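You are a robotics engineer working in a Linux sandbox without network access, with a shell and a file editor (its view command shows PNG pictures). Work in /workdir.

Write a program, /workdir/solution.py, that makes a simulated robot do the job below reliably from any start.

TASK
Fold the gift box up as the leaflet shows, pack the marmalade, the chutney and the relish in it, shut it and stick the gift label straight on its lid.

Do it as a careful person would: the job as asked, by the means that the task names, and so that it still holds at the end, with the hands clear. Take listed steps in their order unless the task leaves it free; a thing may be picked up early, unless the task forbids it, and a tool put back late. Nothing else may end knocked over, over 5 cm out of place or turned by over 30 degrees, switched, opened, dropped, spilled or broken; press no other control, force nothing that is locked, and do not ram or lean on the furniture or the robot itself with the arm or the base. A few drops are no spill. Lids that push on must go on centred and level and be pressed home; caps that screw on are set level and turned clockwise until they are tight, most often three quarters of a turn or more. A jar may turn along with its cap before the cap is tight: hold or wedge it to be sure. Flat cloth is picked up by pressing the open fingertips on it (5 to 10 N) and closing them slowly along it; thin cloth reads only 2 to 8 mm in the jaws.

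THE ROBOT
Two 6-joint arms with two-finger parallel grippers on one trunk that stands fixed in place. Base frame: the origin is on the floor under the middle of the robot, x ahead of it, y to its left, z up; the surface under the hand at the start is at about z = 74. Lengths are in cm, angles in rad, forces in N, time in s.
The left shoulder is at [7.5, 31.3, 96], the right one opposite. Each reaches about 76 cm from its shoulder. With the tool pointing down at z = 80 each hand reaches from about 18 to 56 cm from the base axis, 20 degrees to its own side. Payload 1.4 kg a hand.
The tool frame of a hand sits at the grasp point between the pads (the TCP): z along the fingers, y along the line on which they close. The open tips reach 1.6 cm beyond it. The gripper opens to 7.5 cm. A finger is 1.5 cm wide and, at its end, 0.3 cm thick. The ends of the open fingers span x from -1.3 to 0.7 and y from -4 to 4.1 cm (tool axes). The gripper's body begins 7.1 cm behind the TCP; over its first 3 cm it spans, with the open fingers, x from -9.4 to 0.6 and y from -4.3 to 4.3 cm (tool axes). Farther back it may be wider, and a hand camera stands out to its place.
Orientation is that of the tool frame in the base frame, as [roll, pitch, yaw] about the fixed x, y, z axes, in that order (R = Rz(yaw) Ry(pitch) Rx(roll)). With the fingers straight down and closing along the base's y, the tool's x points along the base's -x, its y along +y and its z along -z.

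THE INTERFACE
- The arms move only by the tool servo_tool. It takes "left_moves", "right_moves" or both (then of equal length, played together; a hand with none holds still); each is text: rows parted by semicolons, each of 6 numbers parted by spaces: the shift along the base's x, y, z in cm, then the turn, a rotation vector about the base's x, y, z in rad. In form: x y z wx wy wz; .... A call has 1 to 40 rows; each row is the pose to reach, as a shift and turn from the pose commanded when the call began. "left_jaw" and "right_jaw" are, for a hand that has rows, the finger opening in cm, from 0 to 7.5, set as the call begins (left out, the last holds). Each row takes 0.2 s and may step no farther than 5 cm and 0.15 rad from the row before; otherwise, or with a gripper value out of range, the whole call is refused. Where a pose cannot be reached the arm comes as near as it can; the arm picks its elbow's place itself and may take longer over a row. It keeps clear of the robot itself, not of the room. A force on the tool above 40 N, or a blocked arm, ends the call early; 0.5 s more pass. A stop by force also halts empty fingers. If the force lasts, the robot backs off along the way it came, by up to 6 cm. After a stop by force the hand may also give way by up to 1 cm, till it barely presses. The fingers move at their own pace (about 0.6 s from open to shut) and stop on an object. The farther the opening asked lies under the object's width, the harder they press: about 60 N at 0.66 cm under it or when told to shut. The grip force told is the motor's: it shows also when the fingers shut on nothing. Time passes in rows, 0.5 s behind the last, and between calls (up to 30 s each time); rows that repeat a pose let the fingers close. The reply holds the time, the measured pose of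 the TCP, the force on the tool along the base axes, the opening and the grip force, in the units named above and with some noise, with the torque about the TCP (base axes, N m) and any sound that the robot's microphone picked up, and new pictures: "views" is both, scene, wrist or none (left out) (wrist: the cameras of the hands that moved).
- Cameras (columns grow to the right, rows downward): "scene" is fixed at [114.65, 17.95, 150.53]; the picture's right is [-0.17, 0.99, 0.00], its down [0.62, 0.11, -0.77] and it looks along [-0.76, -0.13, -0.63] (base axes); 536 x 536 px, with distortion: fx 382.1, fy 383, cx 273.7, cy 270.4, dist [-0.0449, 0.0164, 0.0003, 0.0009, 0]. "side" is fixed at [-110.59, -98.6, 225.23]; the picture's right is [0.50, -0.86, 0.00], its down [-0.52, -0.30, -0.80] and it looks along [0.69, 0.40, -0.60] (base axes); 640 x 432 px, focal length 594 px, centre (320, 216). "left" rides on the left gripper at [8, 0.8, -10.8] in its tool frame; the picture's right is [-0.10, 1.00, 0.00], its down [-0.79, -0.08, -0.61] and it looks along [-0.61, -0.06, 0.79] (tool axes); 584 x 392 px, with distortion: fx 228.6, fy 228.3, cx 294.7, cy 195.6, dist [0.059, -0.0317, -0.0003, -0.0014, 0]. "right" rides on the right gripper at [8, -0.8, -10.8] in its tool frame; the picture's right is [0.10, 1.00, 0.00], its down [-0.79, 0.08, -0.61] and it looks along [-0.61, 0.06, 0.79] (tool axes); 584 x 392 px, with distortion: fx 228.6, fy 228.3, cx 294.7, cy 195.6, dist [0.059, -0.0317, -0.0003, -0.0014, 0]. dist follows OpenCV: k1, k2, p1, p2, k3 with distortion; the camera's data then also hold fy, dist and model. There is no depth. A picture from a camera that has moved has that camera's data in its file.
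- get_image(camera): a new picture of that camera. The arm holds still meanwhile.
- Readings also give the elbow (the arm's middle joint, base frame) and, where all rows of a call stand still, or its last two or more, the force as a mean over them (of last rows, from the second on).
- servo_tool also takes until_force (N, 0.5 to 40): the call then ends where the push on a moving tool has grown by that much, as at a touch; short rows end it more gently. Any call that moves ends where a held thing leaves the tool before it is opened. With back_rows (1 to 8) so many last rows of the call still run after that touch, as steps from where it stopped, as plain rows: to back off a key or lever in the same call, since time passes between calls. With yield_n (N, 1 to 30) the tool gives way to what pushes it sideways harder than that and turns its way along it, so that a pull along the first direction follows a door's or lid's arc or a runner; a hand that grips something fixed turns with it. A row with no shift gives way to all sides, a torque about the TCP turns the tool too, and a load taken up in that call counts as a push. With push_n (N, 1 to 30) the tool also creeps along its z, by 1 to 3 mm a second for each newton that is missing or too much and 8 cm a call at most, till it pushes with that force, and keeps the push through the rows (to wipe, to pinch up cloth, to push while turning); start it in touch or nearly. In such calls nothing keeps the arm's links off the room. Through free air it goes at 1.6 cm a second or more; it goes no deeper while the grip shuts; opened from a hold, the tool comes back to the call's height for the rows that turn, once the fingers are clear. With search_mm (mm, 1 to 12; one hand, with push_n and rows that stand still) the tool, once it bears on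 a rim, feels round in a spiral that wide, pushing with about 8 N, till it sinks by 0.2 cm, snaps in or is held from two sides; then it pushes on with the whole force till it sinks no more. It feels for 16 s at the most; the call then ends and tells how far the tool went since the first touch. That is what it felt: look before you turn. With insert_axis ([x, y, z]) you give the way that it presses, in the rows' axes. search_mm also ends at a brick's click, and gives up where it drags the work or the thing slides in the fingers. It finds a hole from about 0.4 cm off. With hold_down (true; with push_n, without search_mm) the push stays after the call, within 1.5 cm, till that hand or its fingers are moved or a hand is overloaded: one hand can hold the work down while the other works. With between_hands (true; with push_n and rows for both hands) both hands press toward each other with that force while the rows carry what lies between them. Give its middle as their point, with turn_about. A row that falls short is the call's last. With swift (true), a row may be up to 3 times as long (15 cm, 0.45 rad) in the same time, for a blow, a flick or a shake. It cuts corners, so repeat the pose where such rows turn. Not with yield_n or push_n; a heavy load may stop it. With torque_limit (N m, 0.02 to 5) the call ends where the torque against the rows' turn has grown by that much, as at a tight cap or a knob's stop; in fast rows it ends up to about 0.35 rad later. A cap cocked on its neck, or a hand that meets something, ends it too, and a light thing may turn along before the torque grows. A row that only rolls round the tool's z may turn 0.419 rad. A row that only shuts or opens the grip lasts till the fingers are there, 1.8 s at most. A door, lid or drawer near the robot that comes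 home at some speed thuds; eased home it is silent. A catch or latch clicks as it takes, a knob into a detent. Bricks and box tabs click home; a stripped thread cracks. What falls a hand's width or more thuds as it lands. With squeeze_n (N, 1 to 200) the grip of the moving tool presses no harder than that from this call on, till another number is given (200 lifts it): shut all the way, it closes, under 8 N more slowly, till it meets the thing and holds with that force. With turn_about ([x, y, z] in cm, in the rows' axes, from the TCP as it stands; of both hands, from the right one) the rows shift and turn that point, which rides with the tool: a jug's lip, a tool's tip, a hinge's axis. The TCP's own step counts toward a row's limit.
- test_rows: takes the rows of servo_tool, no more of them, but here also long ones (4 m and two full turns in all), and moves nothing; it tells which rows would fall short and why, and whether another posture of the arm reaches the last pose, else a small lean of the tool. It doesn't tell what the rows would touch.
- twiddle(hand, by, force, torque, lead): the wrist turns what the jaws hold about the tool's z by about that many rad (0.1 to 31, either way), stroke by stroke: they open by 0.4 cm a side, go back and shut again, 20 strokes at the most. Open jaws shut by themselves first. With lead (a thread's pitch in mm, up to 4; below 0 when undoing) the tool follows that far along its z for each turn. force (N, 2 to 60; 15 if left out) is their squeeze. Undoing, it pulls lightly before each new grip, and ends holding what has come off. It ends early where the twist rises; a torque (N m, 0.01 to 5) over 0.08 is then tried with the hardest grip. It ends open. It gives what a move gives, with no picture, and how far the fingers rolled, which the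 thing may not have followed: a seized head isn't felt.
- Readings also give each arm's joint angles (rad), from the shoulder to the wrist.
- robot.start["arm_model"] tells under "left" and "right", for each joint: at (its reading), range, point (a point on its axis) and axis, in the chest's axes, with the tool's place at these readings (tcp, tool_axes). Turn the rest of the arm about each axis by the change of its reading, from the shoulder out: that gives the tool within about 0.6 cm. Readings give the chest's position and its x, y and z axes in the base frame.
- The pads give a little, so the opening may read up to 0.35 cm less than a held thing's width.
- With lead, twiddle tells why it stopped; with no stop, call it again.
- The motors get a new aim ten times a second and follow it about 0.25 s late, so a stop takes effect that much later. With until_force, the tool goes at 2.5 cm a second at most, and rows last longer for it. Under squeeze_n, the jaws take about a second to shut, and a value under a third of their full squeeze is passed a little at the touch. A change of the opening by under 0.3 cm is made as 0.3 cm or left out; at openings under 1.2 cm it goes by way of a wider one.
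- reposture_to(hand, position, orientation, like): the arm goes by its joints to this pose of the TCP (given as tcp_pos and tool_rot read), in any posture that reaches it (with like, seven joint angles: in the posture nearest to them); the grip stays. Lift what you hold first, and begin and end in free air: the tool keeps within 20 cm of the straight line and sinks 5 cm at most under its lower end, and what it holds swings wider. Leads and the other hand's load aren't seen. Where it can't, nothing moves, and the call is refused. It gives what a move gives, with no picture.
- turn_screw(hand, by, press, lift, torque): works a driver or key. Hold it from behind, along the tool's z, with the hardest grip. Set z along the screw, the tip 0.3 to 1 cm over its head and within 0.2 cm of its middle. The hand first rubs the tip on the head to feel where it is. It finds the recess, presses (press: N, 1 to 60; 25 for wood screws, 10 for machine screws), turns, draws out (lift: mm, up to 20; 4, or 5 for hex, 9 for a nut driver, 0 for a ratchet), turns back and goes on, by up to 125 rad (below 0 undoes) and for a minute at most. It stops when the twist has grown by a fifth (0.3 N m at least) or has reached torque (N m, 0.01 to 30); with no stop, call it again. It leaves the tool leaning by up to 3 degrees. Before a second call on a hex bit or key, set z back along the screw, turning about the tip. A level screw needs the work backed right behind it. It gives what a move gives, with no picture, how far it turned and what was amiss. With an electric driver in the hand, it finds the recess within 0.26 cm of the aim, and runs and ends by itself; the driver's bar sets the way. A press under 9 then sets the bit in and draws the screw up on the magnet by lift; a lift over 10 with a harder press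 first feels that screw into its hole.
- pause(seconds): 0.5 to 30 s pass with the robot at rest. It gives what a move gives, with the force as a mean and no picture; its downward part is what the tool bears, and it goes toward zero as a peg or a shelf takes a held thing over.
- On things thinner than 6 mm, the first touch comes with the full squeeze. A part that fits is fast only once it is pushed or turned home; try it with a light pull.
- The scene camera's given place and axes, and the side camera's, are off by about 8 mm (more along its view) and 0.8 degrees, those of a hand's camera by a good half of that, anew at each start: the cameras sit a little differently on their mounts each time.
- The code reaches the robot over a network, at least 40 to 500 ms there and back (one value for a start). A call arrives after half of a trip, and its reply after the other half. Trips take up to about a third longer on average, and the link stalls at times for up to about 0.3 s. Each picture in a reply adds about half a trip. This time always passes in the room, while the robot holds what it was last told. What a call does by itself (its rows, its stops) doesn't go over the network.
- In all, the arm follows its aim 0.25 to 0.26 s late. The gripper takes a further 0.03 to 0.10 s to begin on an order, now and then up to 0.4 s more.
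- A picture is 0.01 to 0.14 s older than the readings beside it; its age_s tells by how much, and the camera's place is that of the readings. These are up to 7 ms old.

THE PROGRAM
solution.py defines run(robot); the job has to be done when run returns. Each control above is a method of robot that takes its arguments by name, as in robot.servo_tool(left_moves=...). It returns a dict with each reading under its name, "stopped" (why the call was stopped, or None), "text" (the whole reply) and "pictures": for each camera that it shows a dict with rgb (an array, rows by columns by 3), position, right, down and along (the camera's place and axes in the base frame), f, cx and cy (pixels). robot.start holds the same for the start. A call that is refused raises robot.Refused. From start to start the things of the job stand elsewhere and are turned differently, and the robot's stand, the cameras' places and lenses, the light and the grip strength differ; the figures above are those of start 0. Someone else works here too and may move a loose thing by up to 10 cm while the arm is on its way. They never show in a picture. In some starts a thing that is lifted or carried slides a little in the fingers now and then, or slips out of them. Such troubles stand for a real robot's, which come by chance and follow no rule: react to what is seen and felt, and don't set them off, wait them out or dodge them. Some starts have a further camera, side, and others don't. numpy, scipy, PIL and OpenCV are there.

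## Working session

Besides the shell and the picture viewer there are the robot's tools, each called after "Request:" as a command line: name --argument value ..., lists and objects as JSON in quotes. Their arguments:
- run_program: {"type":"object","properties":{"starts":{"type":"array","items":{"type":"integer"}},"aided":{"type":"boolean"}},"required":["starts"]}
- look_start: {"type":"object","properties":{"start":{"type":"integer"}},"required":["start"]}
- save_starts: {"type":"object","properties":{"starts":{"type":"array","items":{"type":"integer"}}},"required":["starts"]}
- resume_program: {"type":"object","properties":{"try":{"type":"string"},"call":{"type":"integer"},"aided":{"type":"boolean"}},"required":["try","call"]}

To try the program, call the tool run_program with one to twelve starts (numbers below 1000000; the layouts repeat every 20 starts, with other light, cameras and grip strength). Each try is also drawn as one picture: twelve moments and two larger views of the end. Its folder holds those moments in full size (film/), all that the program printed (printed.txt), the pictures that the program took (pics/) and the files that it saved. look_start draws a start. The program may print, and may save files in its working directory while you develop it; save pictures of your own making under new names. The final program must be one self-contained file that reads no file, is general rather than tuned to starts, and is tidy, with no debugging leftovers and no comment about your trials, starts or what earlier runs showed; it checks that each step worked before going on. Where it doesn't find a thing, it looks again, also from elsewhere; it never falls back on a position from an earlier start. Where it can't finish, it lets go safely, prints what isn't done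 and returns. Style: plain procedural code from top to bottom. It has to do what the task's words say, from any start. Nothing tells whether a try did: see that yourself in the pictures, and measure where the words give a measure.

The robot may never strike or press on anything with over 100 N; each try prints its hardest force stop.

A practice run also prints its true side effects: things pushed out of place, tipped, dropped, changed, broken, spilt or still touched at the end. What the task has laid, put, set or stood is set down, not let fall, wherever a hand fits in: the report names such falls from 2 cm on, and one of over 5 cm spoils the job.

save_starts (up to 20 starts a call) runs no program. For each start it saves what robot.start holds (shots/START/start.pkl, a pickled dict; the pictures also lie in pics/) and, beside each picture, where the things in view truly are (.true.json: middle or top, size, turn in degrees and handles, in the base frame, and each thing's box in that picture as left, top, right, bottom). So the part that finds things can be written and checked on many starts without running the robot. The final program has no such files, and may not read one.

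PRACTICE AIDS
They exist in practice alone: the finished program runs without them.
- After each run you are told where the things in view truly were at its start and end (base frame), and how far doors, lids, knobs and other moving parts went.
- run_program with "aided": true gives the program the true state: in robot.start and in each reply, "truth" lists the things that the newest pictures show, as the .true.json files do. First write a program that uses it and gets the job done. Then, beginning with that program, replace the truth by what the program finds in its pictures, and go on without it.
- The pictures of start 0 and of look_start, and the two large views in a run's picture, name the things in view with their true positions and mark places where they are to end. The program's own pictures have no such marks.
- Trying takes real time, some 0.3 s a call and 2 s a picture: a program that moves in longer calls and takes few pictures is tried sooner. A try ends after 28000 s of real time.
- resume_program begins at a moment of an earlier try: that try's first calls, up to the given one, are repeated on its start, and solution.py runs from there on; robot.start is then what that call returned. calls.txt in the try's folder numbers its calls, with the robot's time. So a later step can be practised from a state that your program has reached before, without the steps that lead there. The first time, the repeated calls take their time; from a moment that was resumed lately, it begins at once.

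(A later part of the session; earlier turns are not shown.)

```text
truly, at the start (base frame, cm): gift box middle [27.3, -7.9, 74.1], turned -98.0 degrees; marmalade middle [38.8, 25.6, 76.7], turned 95.0 degrees; gift box inside top [27.7, -8.0, 74.3], turned -98.0 degrees; chutney middle [30.8, 23.6, 76.7], turned 104.0 degrees; relish middle [22.8, 21.6, 76.7], turned 113.0 degrees; gift label middle [49.4, -38.7, 81.5], turned -60.0 degrees; gift box left inner wall middle [29.9, 12.1, 74.1], turned to 0.0 degrees (shut 90.0, open 0.0); jar tray middle [30.8, 23.6, 74.6], turned 104.0 degrees; gift box left wall top middle [29.5, 8.6, 74.1], turned to 0.0 degrees (shut 90.0, open 0.0); gift box left outer wall middle [29.0, 5.1, 74.1], turned to -0.0 degrees (shut 90.0, open 0.0); gift box left back ear middle [37.6, 2.8, 74.1], turned to 0.0 degrees (shut 90.0, open 0.0); gift box front wall middle [18.5, -6.8, 74.1], turned to 0.0 degrees (shut 90.0, open 0.0); gift box right outer wall middle [25.6, -20.9, 74.1], turned to -0.0 degrees (shut 90.0, open 0.0); gift box back wall middle [36.1, -9.1, 74.1], turned to -0.0 degrees (shut 90.0, open 0.0); gift box left lid wing middle [46.3, 0.8, 74.1], turned to 0.0 degrees (shut 90.0, open 0.0); gift box right front ear middle [17.0, -18.7, 74.1], turned to -0.0 degrees (shut 90.0, open 0.0)
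truly, at the end (base frame, cm): gift box middle [33.5, -9.4, 74.2], turned -39.0 degrees; marmalade middle [38.8, 25.6, 76.7], turned 95.0 degrees; gift box inside top [33.8, -9.1, 74.3], turned -39.0 degrees; chutney middle [30.8, 23.6, 76.7], turned 104.0 degrees; relish middle [22.8, 21.6, 76.7], turned 113.0 degrees; gift label middle [37.2, -8.2, 74.3], turned -38.0 degrees; gift box left back ear middle [29.7, 4.9, 74.2], turned to 0.0 degrees (shut 90.0, open 0.0); gift box left lid wing middle [36.0, 11.3, 74.2], turned to 0.0 degrees (shut 90.0, open 0.0); gift box back wall middle [39.1, -2.5, 74.2], turned to -0.0 degrees (shut 90.0, open 0.0); gift box left outer wall middle [23.3, -1.2, 74.2], turned to 0.0 degrees (shut 90.0, open 0.0); gift box left wall top middle [20.5, 1.0, 74.2], turned to 0.0 degrees (shut 90.0, open 0.0); gift box lid middle [44.6, 4.3, 74.1], turned to 0.0 degrees (shut 90.0, open 0.0); gift box left inner wall middle [17.8, 3.3, 74.2], turned to -0.0 degrees (shut 90.0, open 0.0); gift box left front ear middle [18.7, -8.7, 74.2], turned to 0.0 degrees (shut 90.0, open 0.0); gift box front wall middle [27.9, -16.3, 74.2], turned to 0.1 degrees (shut 90.0, open 0.0); gift box tuck flap middle [49.9, 10.8, 74.1], turned to -0.0 degrees (shut 90.0, open 0.0)
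truly, parts that move: gift box left inner wall turns from 90 (shut) to 0 (open) degrees: 0 at the start, 0 to 0 on the way, -0 at the end; gift box left wall top turns from 90 (shut) to 0 (open) degrees: 0 at the start, 0 to 0 on the way, 0 at the end; gift box left outer wall turns from 90 (shut) to 0 (open) degrees: -0 at the start, -0 to -0 on the way, 0 at the end; gift box left back ear turns from 90 (shut) to 0 (open) degrees: 0 at the start, 0 to 0 on the way, 0 at the end; gift box front wall turns from 90 (shut) to 0 (open) degrees: 0 at the start, 0 to 0.1 on the way, 0.1 at the end; gift box right outer wall turns from 90 (shut) to 0 (open) degrees: -0 at the start, -0 to 0.1 on the way, 0 at the end; gift box back wall turns from 90 (shut) to 0 (open) degrees: -0 at the start, -0 to -0 on the way, -0 at the end; gift box left lid wing turns from 90 (shut) to 0 (open) degrees: 0 at the start, 0 to 0 on the way, 0 at the end
GAVE UP  ['move_label r ', 'TROUBLE the label is not to be found']
real 587 cpu 22 jobs 8

start 5: the program ran to its end; ended at 134 s after 75 calls; force stops 0; side effects: none; picture: runs/112_start5/film.png
truly, at the start (base frame, cm): gift box middle [33.8, 8.0, 74.1], turned -66.0 degrees; marmalade middle [29.2, 40.1, 76.7], turned -57.0 degrees; gift box inside top [34.2, 8.2, 74.3], turned -66.0 degrees; chutney middle [35.3, 45.5, 76.7], turned -48.0 degrees; relish middle [41.5, 51.0, 76.7], turned -39.0 degrees; gift label middle [45.9, -34.0, 81.5], turned -78.0 degrees; gift box front wall middle [25.7, 4.4, 74.1], turned to 0.0 degrees (shut 90.0, open 0.0); gift box right front ear middle [30.7, -6.5, 74.1], turned to -0.0 degrees (shut 90.0, open 0.0); gift box left front ear middle [20.9, 15.4,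 74.1], turned to -0.0 degrees (shut 90.0, open 0.0); gift box right outer wall middle [39.2, -3.9, 74.1], turned to -0.0 degrees (shut 90.0, open 0.0); gift box left outer wall middle [28.5, 20.0, 74.1], turned to -0.0 degrees (shut 90.0, open 0.0); gift box right wall top middle [40.7, -7.2, 74.1], turned to 0.0 degrees (shut 90.0, open 0.0); gift box back wall middle [42.0, 11.7, 74.1], turned to -0.0 degrees (shut 90.0, open 0.0); gift box right back ear middle [46.7, 0.7, 74.1], turned to 0.0 degrees (shut 90.0, open 0.0); gift box left wall top middle [27.0, 23.3, 74.1], turned to 0.0 degrees (shut 90.0, open 0.0); gift box right inner wall middle [42.1, -10.4, 74.1], turned to 0.0 degrees (shut 90.0, open 0.0)
truly, at the end (base frame, cm): gift box middle [33.8, 8.0, 74.1], turned -66.0 degrees; marmalade middle [29.2, 40.1, 76.7], turned -57.0 degrees; gift box inside top [34.1, 8.2, 74.3], turned -66.0 degrees; chutney middle [35.3, 45.5, 76.7], turned -48.0 degrees; relish middle [41.5, 51.0, 76.7], turned -39.0 degrees; gift label middle [38.0, 7.0, 74.3], turned -66.0 degrees; jar tray middle [35.3, 45.5, 74.6], turned -48.0 degrees; gift box left inner wall middle [25.6, 26.5, 74.2], turned to -0.0 degrees (shut 90.0, open 0.0); gift box left wall top middle [27.0, 23.3, 74.2], turned to -0.0 degrees (shut 90.0, open 0.0); label feeder middle [49.8, -33.2, 77.7], turned -78.0 degrees; gift box left back ear middle [36.9, 22.6, 74.2], turned to 0.0 degrees (shut 90.0, open 0.0); gift box left outer wall middle [28.5, 20.0, 74.2], turned to 0.0 degrees (shut 90.0, open 0.0); gift box left lid wing middle [45.4, 25.4, 74.2], turned to 0.0 degrees (shut 90.0, open 0.0); gift box left front ear middle [20.9, 15.5, 74.2], turned to 0.0 degrees (shut 90.0, open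 0.0); gift box back wall middle [41.9, 11.7, 74.1], turned to 0.0 degrees (shut 90.0, open 0.0); gift box right inner wall middle [42.0, -10.4, 74.2], turned to -0.0 degrees (shut 90.0, open 0.0)
truly, parts that move: gift box front wall turns from 90 (shut) to 0 (open) degrees: 0 at the start, 0 to 0 on the way, 0 at the end; gift box right front ear turns from 90 (shut) to 0 (open) degrees: -0 at the start, -0 to -0 on the way, 0 at the end; gift box left front ear turns from 90 (shut) to 0 (open) degrees: -0 at the start, -0 to -0 on the way, 0 at the end; gift box right outer wall turns from 90 (shut) to 0 (open) degrees: -0 at the start, -0 to -0 on the way, 0 at the end; gift box left outer wall turns from 90 (shut) to 0 (open) degrees: -0 at the start, -0 to -0 on the way, 0 at the end; gift box right wall top turns from 90 (shut) to 0 (open) degrees: 0 at the start, 0 to 0 on the way, -0 at the end; gift box back wall turns from 90 (shut) to 0 (open) degrees: -0 at the start, -0 to -0 on the way, 0 at the end; gift box right back ear turns from 90 (shut) to 0 (open) degrees: 0 at the start, 0 to 0 on the way, 0 at the end
label [ 0.52 -0.56] 0.75
real 399 cpu 9 jobs 1

start 6: the program ran to its end; ended at 135 s after 70 calls; force stops 0; side effects: none; picture: runs/112_start6/film.png
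truly, at the start (base frame, cm): gift box middle [41.3, -3.1, 74.1], turned -89.0 degrees; marmalade middle [39.5, 31.5, 76.7], turned -92.0 degrees; gift box inside top [41.7, -3.0, 74.3], turned -89.0 degrees; chutney middle [47.7, 32.5, 76.7], turned -83.0 degrees; relish middle [55.8, 33.5, 76.7], turned -74.0 degrees; gift label middle [53.3, -37.6, 81.5], turned -80.0 degrees; gift box left inner wall middle [40.9, 17.1, 74.1], turned to 0.0 degrees (shut 90.0, open 0.0); gift box left wall top middle [41.0, 13.6, 74.1], turned to 0.0 degrees (shut 90.0, open 0.0); gift box left front ear middle [32.3, 8.7, 74.1], turned to -0.0 degrees (shut 90.0, open 0.0); gift box left outer wall middle [41.0, 10.0, 74.1], turned to -0.0 degrees (shut 90.0, open 0.0); label feeder middle [57.3, -36.9, 77.7], turned -80.0 degrees; jar tray middle [47.7, 32.5, 74.6], turned -83.0 degrees; gift box right inner wall middle [41.8, -23.3, 74.1], turned to 0.0 degrees (shut 90.0, open 0.0); gift box left back ear middle [49.8, 9.1, 74.1], turned to 0.0 degrees (shut 90.0, open 0.0); gift box right wall top middle [41.7, -19.7, 74.1], turned to 0.0 degrees (shut 90.0, open 0.0); gift box front wall middle [32.4, -3.3, 74.1], turned to 0.0 degrees (shut 90.0, open 0.0)
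truly, at the end (base frame, cm): gift box middle [41.1, -3.2, 74.1], turned -89.0 degrees; marmalade middle [39.5, 31.5, 76.7], turned -92.0 degrees; gift box inside top [41.5, -3.1, 74.3], turned -89.0 degrees; chutney middle [47.7, 32.5, 76.7], turned -83.0 degrees; relish middle [55.8, 33.5, 76.7], turned -74.0 degrees; gift label middle [44.7, -5.7, 74.3], turned -93.0 degrees; jar tray middle [47.7, 32.5, 74.6], turned -83.0 degrees; gift box right inner wall middle [41.5, -23.4, 74.2], turned to -0.0 degrees (shut 90.0, open 0.0); gift box right wall top middle [41.4, -19.8, 74.2], turned to -0.0 degrees (shut 90.0, open 0.0); gift box right front ear middle [32.5, -15.3, 74.2], turned to 0.7 degrees (shut 90.0, open 0.0); gift box left inner wall middle [40.7, 17.1, 74.2], turned to -0.0 degrees (shut 90.0, open 0.0); label feeder middle [57.2, -36.9, 77.7], turned -80.0 degrees; gift box right outer wall middle [41.3, -16.3, 74.2], turned to 0.4 degrees (shut 90.0, open 0.0); gift box left wall top middle [40.8, 13.5, 74.2], turned to 0.0 degrees (shut 90.0, open 0.0); gift box left front ear middle [32.1, 8.7, 74.2], turned to 0.0 degrees (shut 90.0, open 0.0); gift box left outer wall middle [40.8, 9.9, 74.2], turned to 0.0 degrees (shut 90.0, open 0.0)
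truly, parts that move: gift box left inner wall turns from 90 (shut) to 0 (open) degrees: 0 at the start, 0 to 0 on the way, -0 at the end; gift box left wall top turns from 90 (shut) to 0 (open) degrees: 0 at the start, 0 to 0 on the way, 0 at the end; gift box left front ear turns from 90 (shut) to 0 (open) degrees: -0 at the start, -0 to -0 on the way, 0 at the end; gift box left outer wall turns from 90 (shut) to 0 (open) degrees: -0 at the start, -0 to -0 on the way, 0 at the end; gift box right inner wall turns from 90 (shut) to 0 (open) degrees: 0 at the start, 0 to 0 on the way, -0 at the end; gift box left back ear turns from 90 (shut) to 0 (open) degrees: 0 at the start, 0 to 0 on the way, 0 at the end; gift box right wall top turns from 90 (shut) to 0 (open) degrees: 0 at the start, 0 to 0 on the way, -0 at the end; gift box front wall turns from 90 (shut) to 0 (open) degrees: 0 at the start, 0 to 0 on the way, 0 at the end
label [ 0.59 -0.51] -3.7499999999999987
real 404 cpu 9 jobs 1

start 8: the program ran to its end; ended at 128 s after 70 calls; force stops 0; side effects: none; picture: runs/112_start8/film.png
truly, at the start (base frame, cm): gift box middle [41.0, -6.3, 74.1], turned -76.0 degrees; marmalade middle [48.7, 29.9, 76.7], turned -128.0 degrees; gift box inside top [41.3, -6.2, 74.3], turned -76.0 degrees; chutney middle [55.9, 26.0, 76.7], turned -119.0 degrees; relish middle [63.1, 22.1, 76.7], turned -110.0 degrees; gift label middle [54.8, -47.5, 81.5], turned -60.0 degrees; gift box right front ear middle [35.4, -20.1, 74.1], turned to -0.0 degrees (shut 90.0, open 0.0); gift box right inner wall middle [45.9, -25.9, 74.1], turned to 0.0 degrees (shut 90.0, open 0.0); label feeder middle [58.3, -45.5, 77.7], turned -60.0 degrees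; gift box right wall top middle [45.1, -22.5, 74.1], turned to 0.0 degrees (shut 90.0, open 0.0); gift box right outer wall middle [44.2, -19.0, 74.1], turned to -0.0 degrees (shut 90.0, open 0.0); jar tray middle [55.9, 26.0, 74.6], turned -119.0 degrees; gift box left inner wall middle [36.0, 13.3, 74.1], turned to 0.0 degrees (shut 90.0, open 0.0)
truly, at the end (base frame, cm): gift box middle [41.0, -6.3, 74.2], turned -76.0 degrees; marmalade middle [48.7, 29.9, 76.7], turned -128.0 degrees; gift box inside top [41.4, -6.2, 74.3], turned -76.0 degrees; chutney middle [55.9, 26.0, 76.7], turned -119.0 degrees; relish middle [63.1, 22.1, 76.7], turned -110.0 degrees; gift label middle [44.8, -7.9, 74.3], turned -80.0 degrees; gift box right front ear middle [35.4, -20.1, 74.2], turned to 0.0 degrees (shut 90.0, open 0.0); gift box right inner wall middle [45.9, -25.9, 74.2], turned to -0.0 degrees (shut 90.0, open 0.0); gift box right wall top middle [45.1, -22.5, 74.2], turned to -0.0 degrees (shut 90.0, open 0.0); gift box right outer wall middle [44.2, -19.0, 74.2], turned to 0.0 degrees (shut 90.0, open 0.0); gift box left inner wall middle [36.1, 13.3, 74.2], turned to -0.0 degrees (shut 90.0, open 0.0); label feeder middle [58.3, -45.5, 77.7], turned -60.0 degrees; jar tray middle [55.9, 26.0, 74.6], turned -119.0 degrees; gift box left wall top middle [37.0, 9.9, 74.2], turned to -0.0 degrees (shut 90.0, open 0.0); gift box front wall middle [32.4, -8.5, 74.2], turned to 0.0 degrees (shut 90.0, open 0.0); gift box right back ear middle [52.4, -15.8, 74.2], turned to 0.0 degrees (shut 90.0, open 0.0)
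truly, parts that move: gift box right front ear turns from 90 (shut) to 0 (open) degrees: -0 at the start, -0 to -0 on the way, 0 at the end; gift box right inner wall turns from 90 (shut) to 0 (open) degrees: 0 at the start, 0 to 0 on the way, -0 at the end; gift box right wall top turns from 90 (shut) to 0 (open) degrees: 0 at the start, 0 to 0 on the way, -0 at the end; gift box right outer wall turns from 90 (shut) to 0 (open) degrees: -0 at the start, -0 to -0 on the way, 0 at the end; gift box left inner wall turns from 90 (shut) to 0 (open) degrees: 0 at the start, 0 to 0 on the way, -0 at the end; gift box left wall top turns from 90 (shut) to 0 (open) degrees: 0 at the start, 0 to 0 on the way, -0 at the end; gift box front wall turns from 90 (shut) to 0 (open) degrees: 0 at the start, 0 to 0 on the way, 0 at the end; gift box right back ear turns from 90 (shut) to 0 (open) degrees: 0 at the start, 0 to 0 on the way, 0 at the end
label [ 0.22 -0.36] -4.500000000000001
real 368 cpu 9 jobs 1

start 9: the program ran to its end; ended at 131 s after 70 calls; force stops 0; side effects: none; picture: runs/112_start9/film.png
truly, at the start (base frame, cm): gift box middle [35.3, 2.1, 74.1], turned -79.0 degrees; marmalade middle [43.5, 27.5, 76.7], turned 24.0 degrees; gift box inside top [35.7, 2.2, 74.3], turned -79.0 degrees; chutney middle [39.0, 34.4, 76.7], turned 33.0 degrees; relish middle [34.5, 41.2, 76.7], turned 42.0 degrees; gift label middle [41.8, -32.0, 81.5], turned -110.0 degrees; gift box front wall middle [26.6, 0.3, 74.1], turned to 0.0 degrees (shut 90.0, open 0.0); gift box right front ear middle [29.1, -11.4, 74.1], turned to -0.0 degrees (shut 90.0, open 0.0); gift box right outer wall middle [37.9, -10.8, 74.1], turned to -0.0 degrees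 (shut 90.0, open 0.0); gift box left front ear middle [24.3, 12.1, 74.1], turned to -0.0 degrees (shut 90.0, open 0.0); gift box right wall top middle [38.6, -14.3, 74.1], turned to 0.0 degrees (shut 90.0, open 0.0); gift box left inner wall middle [31.3, 21.9, 74.1], turned to 0.0 degrees (shut 90.0, open 0.0); gift box left outer wall middle [32.7, 14.9, 74.1], turned to -0.0 degrees (shut 90.0, open 0.0); gift box back wall middle [44.0, 3.8, 74.1], turned to -0.0 degrees (shut 90.0, open 0.0); gift box left wall top middle [32.0, 18.4, 74.1], turned to 0.0 degrees (shut 90.0, open 0.0); gift box right inner wall middle [39.3, -17.7, 74.1], turned to 0.0 degrees (shut 90.0, open 0.0)
truly, at the end (base frame, cm): gift box middle [35.3, 2.0, 74.2], turned -78.0 degrees; marmalade middle [43.5, 27.5, 76.7], turned 24.0 degrees; gift box inside top [35.7, 2.0, 74.3], turned -78.0 degrees; chutney middle [39.0, 34.4, 76.7], turned 33.0 degrees; relish middle [34.5, 41.2, 76.7], turned 42.0 degrees; gift label middle [40.3, 1.8, 74.3], turned -73.0 degrees; jar tray middle [39.0, 34.4, 74.6], turned 33.0 degrees; label feeder middle [45.6, -33.4, 77.7], turned -110.0 degrees; gift box left inner wall middle [31.1, 21.7, 74.2], turned to 0.0 degrees (shut 90.0, open 0.0); gift box left wall top middle [31.8, 18.3, 74.2], turned to 0.0 degrees (shut 90.0, open 0.0); gift box right inner wall middle [39.6, -17.8, 74.2], turned to 0.0 degrees (shut 90.0, open 0.0); gift box left outer wall middle [32.6, 14.8, 74.2], turned to 0.0 degrees (shut 90.0, open 0.0); gift box right wall top middle [38.8, -14.4, 74.2], turned to 0.0 degrees (shut 90.0, open 0.0); gift box left back ear middle [41.4, 15.5, 74.2], turned to 0.0 degrees (shut 90.0, open 0.0); gift box right front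 ear middle [29.3, -11.6, 74.2], turned to 0.7 degrees (shut 90.0, open 0.0); gift box left front ear middle [24.3, 11.8, 74.2], turned to 0.0 degrees (shut 90.0, open 0.0)
truly, parts that move: gift box front wall turns from 90 (shut) to 0 (open) degrees: 0 at the start, 0 to 0 on the way, 0 at the end; gift box right front ear turns from 90 (shut) to 0 (open) degrees: -0 at the start, -0 to 0.7 on the way, 0.7 at the end; gift box right outer wall turns from 90 (shut) to 0 (open) degrees: -0 at the start, -0 to 0.6 on the way, 0.4 at the end; gift box left front ear turns from 90 (shut) to 0 (open) degrees: -0 at the start, -0 to -0 on the way, 0 at the end; gift box right wall top turns from 90 (shut) to 0 (open) degrees: 0 at the start, 0 to 0 on the way, 0 at the end; gift box left inner wall turns from 90 (shut) to 0 (open) degrees: 0 at the start, 0 to 0 on the way, 0 at the end; gift box left outer wall turns from 90 (shut) to 0 (open) degrees: -0 at the start, -0 to 0.1 on the way, 0 at the end; gift box back wall turns from 90 (shut) to 0 (open) degrees: -0 at the start, -0 to -0 on the way, -0 at the end
label [1.7  1.02] 5.250000000000002
real 387 cpu 8 jobs 1

start 12: the program ran to its end; ended at 157 s after 115 calls; force stops 0; side effects: jam label is still touched; picture: runs/112_start12/film.png
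truly, at the start (base frame, cm): gift box middle [24.7, 4.0, 74.1], turned -110.0 degrees; marmalade middle [47.4, 36.8, 76.7], turned 74.0 degrees; gift box inside top [25.1, 3.8, 74.3], turned -110.0 degrees; chutney middle [39.3, 37.9, 76.7], turned 83.0 degrees; relish middle [31.2, 38.9, 76.7], turned 92.0 degrees; gift label middle [45.4, -35.0, 81.5], turned -40.0 degrees; label feeder middle [48.0, -31.9, 77.7], turned -40.0 degrees; jar tray middle [39.3, 37.9, 74.6], turned 83.0 degrees; gift box right inner wall middle [17.8, -15.0, 74.1], turned to 0.0 degrees (shut 90.0, open 0.0); gift box right lid wing middle [37.5, -12.5, 74.1], turned to 0.0 degrees (shut 90.0, open 0.0); gift box right back ear middle [28.9, -10.3, 74.1], turned to 0.0 degrees (shut 90.0, open 0.0); gift box right wall top middle [19.0, -11.7, 74.1], turned to -0.0 degrees (shut 90.0, open 0.0); gift box right outer wall middle [20.2, -8.4, 74.1], turned to -0.0 degrees (shut 90.0, open 0.0); gift box left inner wall middle [31.7, 22.9, 74.1], turned to 0.0 degrees (shut 90.0, open 0.0); gift box lid middle [41.3, -2.1, 74.1], turned to -0.0 degrees (shut 90.0, open 0.0); gift box tuck flap middle [49.2, -5.0, 74.1], turned to -0.0 degrees (shut 90.0, open 0.0)
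truly, at the end (base frame, cm): gift box middle [30.9, -3.7, 74.2], turned -42.0 degrees; marmalade middle [47.4, 36.8, 76.7], turned 74.0 degrees; gift box inside top [31.2, -3.4, 74.3], turned -42.0 degrees; chutney middle [39.3, 37.9, 76.7], turned 83.0 degrees; relish middle [31.2, 38.9, 76.7], turned 92.0 degrees; gift label middle [27.7, -19.2, 89.1], turned -101.0 degrees; gift box left back ear middle [27.9, 10.9, 74.2], turned to 0.0 degrees (shut 90.0, open 0.0); gift box right front ear middle [33.9, -18.3, 74.2], turned to 0.0 degrees (shut 90.0, open 0.0); gift box left outer wall middle [21.2, 5.1, 74.2], turned to -0.0 degrees (shut 90.0, open 0.0); gift box left lid wing middle [34.6, 16.8, 74.2], turned to 0.0 degrees (shut 90.0, open 0.0); gift box front wall middle [24.9, -10.2, 74.2], turned to 0.0 degrees (shut 90.0, open 0.0); gift box back wall middle [36.9, 2.9, 74.2], turned to -0.0 degrees (shut 90.0, open 0.0); gift box left wall top middle [18.6, 7.5, 74.2], turned to 0.0 degrees (shut 90.0, open 0.0); gift box left inner wall middle [16.0, 9.9, 74.2], turned to 0.0 degrees (shut 90.0, open 0.0); gift box lid middle [42.8, 9.4, 74.2], turned to 0.0 degrees (shut 90.0, open 0.0); gift box right outer wall middle [40.6, -12.5, 74.2], turned to -0.0 degrees (shut 90.0, open 0.0)
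truly, parts that move: gift box right inner wall turns from 90 (shut) to 0 (open) degrees: 0 at the start, 0 to 0 on the way, 0 at the end; gift box right lid wing turns from 90 (shut) to 0 (open) degrees: 0 at the start, 0 to 0.1 on the way, -0 at the end; gift box right back ear turns from 90 (shut) to 0 (open) degrees: 0 at the start, 0 to 0 on the way, 0 at the end; gift box right wall top turns from 90 (shut) to 0 (open) degrees: -0 at the start, -0 to -0 on the way, 0 at the end; gift box right outer wall turns from 90 (shut) to 0 (open) degrees: -0 at the start, -0 to -0 on the way, -0 at the end; gift box left inner wall turns from 90 (shut) to 0 (open) degrees: 0 at the start, 0 to 0 on the way, 0 at the end; gift box lid turns from 90 (shut) to 0 (open) degrees: -0 at the start, -0 to -0 on the way, 0 at the end; gift box tuck flap turns from 90 (shut) to 0 (open) degrees: -0 at the start, -0 to -0 on the way, 0 at the end
GAVE UP  ['move_label r ', 'TROUBLE the label is not to be found']
real 528 cpu 20 jobs 9

start 15: the program ran to its end; ended at 116 s after 56 calls; force stops 0; side effects: none; picture: runs/112_start15/film.png
truly, at the start (base frame, cm): gift box middle [27.1, -14.3, 74.1], turned -84.0 degrees; marmalade middle [51.4, 4.2, 76.7], turned -50.0 degrees; gift box inside top [27.5, -14.3, 74.3], turned -84.0 degrees; chutney middle [56.8, 10.4, 76.7], turned -41.0 degrees; relish middle [62.2, 16.6, 76.7], turned -32.0 degrees; gift label middle [24.3, -63.2, 81.5], turned -93.0 degrees; gift box right back ear middle [37.1, -25.2, 74.1], turned to 0.0 degrees (shut 90.0, open 0.0); gift box right outer wall middle [28.5, -27.3, 74.1], turned to -0.0 degrees (shut 90.0, open 0.0); gift box right wall top middle [28.9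, -30.9, 74.1], turned to 0.0 degrees (shut 90.0, open 0.0); gift box back wall middle [35.9, -13.3, 74.1], turned to -0.0 degrees (shut 90.0, open 0.0); gift box right inner wall middle [29.3, -34.4, 74.1], turned to 0.0 degrees (shut 90.0, open 0.0); gift box right lid wing middle [45.8, -23.4, 74.1], turned to 0.0 degrees (shut 90.0, open 0.0); gift box right front ear middle [19.7, -27.2, 74.1], turned to -0.0 degrees (shut 90.0, open 0.0); gift box lid middle [44.6, -12.3, 74.1], turned to -0.0 degrees (shut 90.0, open 0.0); gift box front wall middle [18.2, -15.3, 74.1], turned to 0.0 degrees (shut 90.0, open 0.0); gift box left back ear middle [34.4, -1.4, 74.1], turned to 0.0 degrees (shut 90.0, open 0.0)
truly, at the end (base frame, cm): gift box middle [27.1, -14.3, 74.1], turned -84.0 degrees; marmalade middle [51.4, 4.2, 76.7], turned -50.0 degrees; gift box inside top [27.5, -14.3, 74.3], turned -84.0 degrees; chutney middle [56.8, 10.4, 76.7], turned -41.0 degrees; relish middle [62.2, 16.6, 76.7], turned -32.0 degrees; gift label middle [24.3, -63.2, 81.5], turned -93.0 degrees; gift box right wall top middle [28.9, -30.9, 74.1], turned to 0.0 degrees (shut 90.0, open 0.0); gift box right front ear middle [19.7, -27.2, 74.1], turned to -0.0 degrees (shut 90.0, open 0.0); gift box right outer wall middle [28.5, -27.3, 74.1], turned to -0.0 degrees (shut 90.0, open 0.0); gift box right inner wall middle [29.3, -34.4, 74.1], turned to 0.0 degrees (shut 90.0, open 0.0); gift box left outer wall middle [25.6, -1.3, 74.1], turned to -0.0 degrees (shut 90.0, open 0.0); gift box left wall top middle [25.2, 2.3, 74.1], turned to 0.0 degrees (shut 90.0, open 0.0); gift box left front ear middle [17.0, -3.4, 74.1], turned to -0.0 degrees (shut 90.0, open 0.0); gift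 box left inner wall middle [24.8, 5.8, 74.1], turned to 0.0 degrees (shut 90.0, open 0.0); gift box left back ear middle [34.4, -1.4, 74.1], turned to 0.0 degrees (shut 90.0, open 0.0); gift box right back ear middle [37.1, -25.2, 74.1], turned to 0.0 degrees (shut 90.0, open 0.0)
truly, parts that move: gift box right back ear turns from 90 (shut) to 0 (open) degrees: 0 at the start, 0 to 0 on the way, 0 at the end; gift box right outer wall turns from 90 (shut) to 0 (open) degrees: -0 at the start, -0 to -0 on the way, -0 at the end; gift box right wall top turns from 90 (shut) to 0 (open) degrees: 0 at the start, 0 to 0 on the way, 0 at the end; gift box back wall turns from 90 (shut) to 0 (open) degrees: -0 at the start, -0 to -0 on the way, -0 at the end; gift box right inner wall turns from 90 (shut) to 0 (open) degrees: 0 at the start, 0 to 0 on the way, 0 at the end; gift box right lid wing turns from 90 (shut) to 0 (open) degrees: 0 at the start, 0 to 0 on the way, 0 at the end; gift box right front ear turns from 90 (shut) to 0 (open) degrees: -0 at the start, -0 to -0 on the way, -0 at the end; gift box lid turns from 90 (shut) to 0 (open) degrees: -0 at the start, -0 to -0 on the way, -0 at the end
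GAVE UP there is no room on the table to go on []
real 300 cpu 60 jobs 0

start 16: the program ran to its end; ended at 266 s after 169 calls; force stops 0; side effects: none; picture: runs/112_start16/film.png
truly, at the start (base frame, cm): gift box middle [26.5, -10.5, 74.1], turned -57.0 degrees; marmalade middle [30.4, 32.7, 76.7], turned -153.0 degrees; gift box inside top [26.8, -10.3, 74.3], turned -57.0 degrees; chutney middle [35.3, 26.1, 76.7], turned -144.0 degrees; relish middle [40.2, 19.5, 76.7], turned -135.0 degrees; gift label middle [25.3, -48.1, 81.5], turned -62.0 degrees; gift box back wall middle [34.0, -5.6, 74.1], turned to -0.0 degrees (shut 90.0, open 0.0); gift box right outer wall middle [33.6, -21.5, 74.1], turned to -0.0 degrees (shut 90.0, open 0.0); gift box left lid wing middle [35.2, 8.4, 74.1], turned to 0.0 degrees (shut 90.0, open 0.0); gift box right back ear middle [40.4, -15.8, 74.1], turned to 0.0 degrees (shut 90.0, open 0.0); gift box front wall middle [19.1, -15.3, 74.1], turned to 0.0 degrees (shut 90.0, open 0.0); gift box left back ear middle [27.3, 4.3, 74.1], turned to 0.0 degrees (shut 90.0, open 0.0); gift box right wall top middle [35.6, -24.5, 74.1], turned to 0.0 degrees (shut 90.0, open 0.0); jar tray middle [35.3, 26.1, 74.6], turned -144.0 degrees; gift box right front ear middle [25.7, -25.3, 74.1], turned to -0.0 degrees (shut 90.0, open 0.0); gift box right inner wall middle [37.5, -27.4, 74.1], turned to 0.0 degrees (shut 90.0, open 0.0)
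truly, at the end (base frame, cm): gift box middle [32.0, -15.2, 74.2], turned -50.0 degrees; marmalade middle [30.4, 32.7, 76.7], turned -153.0 degrees; gift box inside top [32.3, -15.0, 74.3], turned -50.0 degrees; chutney middle [35.3, 26.1, 76.7], turned -144.0 degrees; relish middle [40.2, 19.5, 76.7], turned -135.0 degrees; gift label middle [25.3, -48.1, 81.5], turned -62.0 degrees; gift box right front ear middle [33.1, -30.1, 74.2], turned to 0.0 degrees (shut 90.0, open 0.0); gift box left back ear middle [31.0, -0.4, 74.2], turned to 0.0 degrees (shut 90.0, open 0.0); gift box left outer wall middle [23.6, -5.2, 74.2], turned to 0.0 degrees (shut 90.0, open 0.0); gift box left wall top middle [21.2, -2.5, 74.2], turned to -0.0 degrees (shut 90.0, open 0.0); gift box front wall middle [25.2, -21.0, 74.2], turned to 0.0 degrees (shut 90.0, open 0.0); gift box left inner wall middle [19.0, 0.2, 74.2], turned to -0.0 degrees (shut 90.0, open 0.0); label feeder middle [28.9, -46.2, 77.7], turned -62.0 degrees; gift box right outer wall middle [40.5, -25.2, 74.2], turned to 0.0 degrees (shut 90.0, open 0.0); gift box right wall top middle [42.8, -28.0, 74.2], turned to 0.2 degrees (shut 90.0, open 0.0); gift box left front ear middle [17.6, -11.7, 74.2], turned to 0.0 degrees (shut 90.0, open 0.0)
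truly, parts that move: gift box back wall turns from 90 (shut) to 0 (open) degrees: -0 at the start, -0 to -0 on the way, -0 at the end; gift box right outer wall turns from 90 (shut) to 0 (open) degrees: -0 at the start, -0 to -0 on the way, 0 at the end; gift box left lid wing turns from 90 (shut) to 0 (open) degrees: 0 at the start, 0 to 0 on the way, 0 at the end; gift box right back ear turns from 90 (shut) to 0 (open) degrees: 0 at the start, 0 to 0 on the way, 0 at the end; gift box front wall turns from 90 (shut) to 0 (open) degrees: 0 at the start, 0 to 0 on the way, 0 at the end; gift box left back ear turns from 90 (shut) to 0 (open) degrees: 0 at the start, 0 to 0 on the way, 0 at the end; gift box right wall top turns from 90 (shut) to 0 (open) degrees: 0 at the start, 0 to 0.2 on the way, 0.2 at the end; gift box right front ear turns from 90 (shut) to 0 (open) degrees: -0 at the start, -0 to -0 on the way, 0 at the end
GAVE UP  ['move_label r ', 'TROUBLE the label is not in the hand']
real 585 cpu 22 jobs 9

start 18: the program ran to its end; ended at 136 s after 70 calls; force stops 0; side effects: none; picture: runs/112_start18/film.png
truly, at the start (base frame, cm): gift box middle [38.9, -18.4, 74.1], turned -80.0 degrees; marmalade middle [65.2, 6.9, 76.7], turned 83.0 degrees; gift box inside top [39.3, -18.4, 74.3], turned -80.0 degrees; chutney middle [57.1, 6.6, 76.7], turned 92.0 degrees; relish middle [48.9, 6.3, 76.7], turned 101.0 degrees; gift label middle [26.8, -61.5, 81.5], turned -101.0 degrees; gift box front wall middle [30.1, -19.9, 74.1], turned to 0.0 degrees (shut 90.0, open 0.0); gift box right front ear middle [32.3, -31.7, 74.1], turned to -0.0 degrees (shut 90.0, open 0.0); gift box right outer wall middle [41.1, -31.4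, 74.1], turned to -0.0 degrees (shut 90.0, open 0.0); gift box left front ear middle [28.2, -8.1, 74.1], turned to -0.0 degrees (shut 90.0, open 0.0); gift box right wall top middle [41.7, -34.9, 74.1], turned to 0.0 degrees (shut 90.0, open 0.0); gift box back wall middle [47.7, -16.9, 74.1], turned to -0.0 degrees (shut 90.0, open 0.0); gift box left outer wall middle [36.7, -5.5, 74.1], turned to -0.0 degrees (shut 90.0, open 0.0); gift box right back ear middle [49.5, -28.8, 74.1], turned to 0.0 degrees (shut 90.0, open 0.0); gift box right inner wall middle [42.3, -38.4, 74.1], turned to 0.0 degrees (shut 90.0, open 0.0); gift box left wall top middle [36.1, -2.0, 74.1], turned to 0.0 degrees (shut 90.0, open 0.0)
truly, at the end (base frame, cm): gift box middle [39.2, -18.9, 74.2], turned -80.0 degrees; marmalade middle [65.2, 6.9, 76.7], turned 83.0 degrees; gift box inside top [39.6, -18.8, 74.3], turned -80.0 degrees; chutney middle [57.1, 6.6, 76.7], turned 92.0 degrees; relish middle [48.9, 6.3, 76.7], turned 101.0 degrees; gift label middle [42.3, -20.8, 74.3], turned -83.0 degrees; gift box right front ear middle [32.6, -32.2, 74.2], turned to 0.2 degrees (shut 90.0, open 0.0); gift box right wall top middle [42.0, -35.3, 74.2], turned to -0.0 degrees (shut 90.0, open 0.0); gift box right inner wall middle [42.6, -38.8, 74.2], turned to -0.0 degrees (shut 90.0, open 0.0); gift box right outer wall middle [41.4, -31.8, 74.2], turned to 0.2 degrees (shut 90.0, open 0.0); gift box front wall middle [30.4, -20.4, 74.2], turned to 0.0 degrees (shut 90.0, open 0.0); label feeder middle [30.8, -62.3, 77.7], turned -101.0 degrees; gift box right back ear middle [49.8, -29.2, 74.2], turned to 0.2 degrees (shut 90.0, open 0.0); gift box back wall middle [48.0, -17.4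, 74.2], turned to -0.0 degrees (shut 90.0, open 0.0); gift box left front ear middle [28.5, -8.5, 74.2], turned to 0.0 degrees (shut 90.0, open 0.0); gift box right lid wing middle [58.4, -26.8, 74.2], turned to 0.2 degrees (shut 90.0, open 0.0)
truly, parts that move: gift box front wall turns from 90 (shut) to 0 (open) degrees: 0 at the start, 0 to 0 on the way, 0 at the end; gift box right front ear turns from 90 (shut) to 0 (open) degrees: -0 at the start, -0 to 0.2 on the way, 0.2 at the end; gift box right outer wall turns from 90 (shut) to 0 (open) degrees: -0 at the start, -0 to 0.2 on the way, 0.2 at the end; gift box left front ear turns from 90 (shut) to 0 (open) degrees: -0 at the start, -0 to -0 on the way, 0 at the end; gift box right wall top turns from 90 (shut) to 0 (open) degrees: 0 at the start, 0 to 0 on the way, -0 at the end; gift box back wall turns from 90 (shut) to 0 (open) degrees: -0 at the start, -0 to -0 on the way, -0 at the end; gift box left outer wall turns from 90 (shut) to 0 (open) degrees: -0 at the start, -0 to -0 on the way, 0 at the end; gift box right back ear turns from 90 (shut) to 0 (open) degrees: 0 at the start, 0 to 0.2 on the way, 0.2 at the end
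label [-0.44 -0.18] -2.2500000000000004
real 403 cpu 9 jobs 1
```

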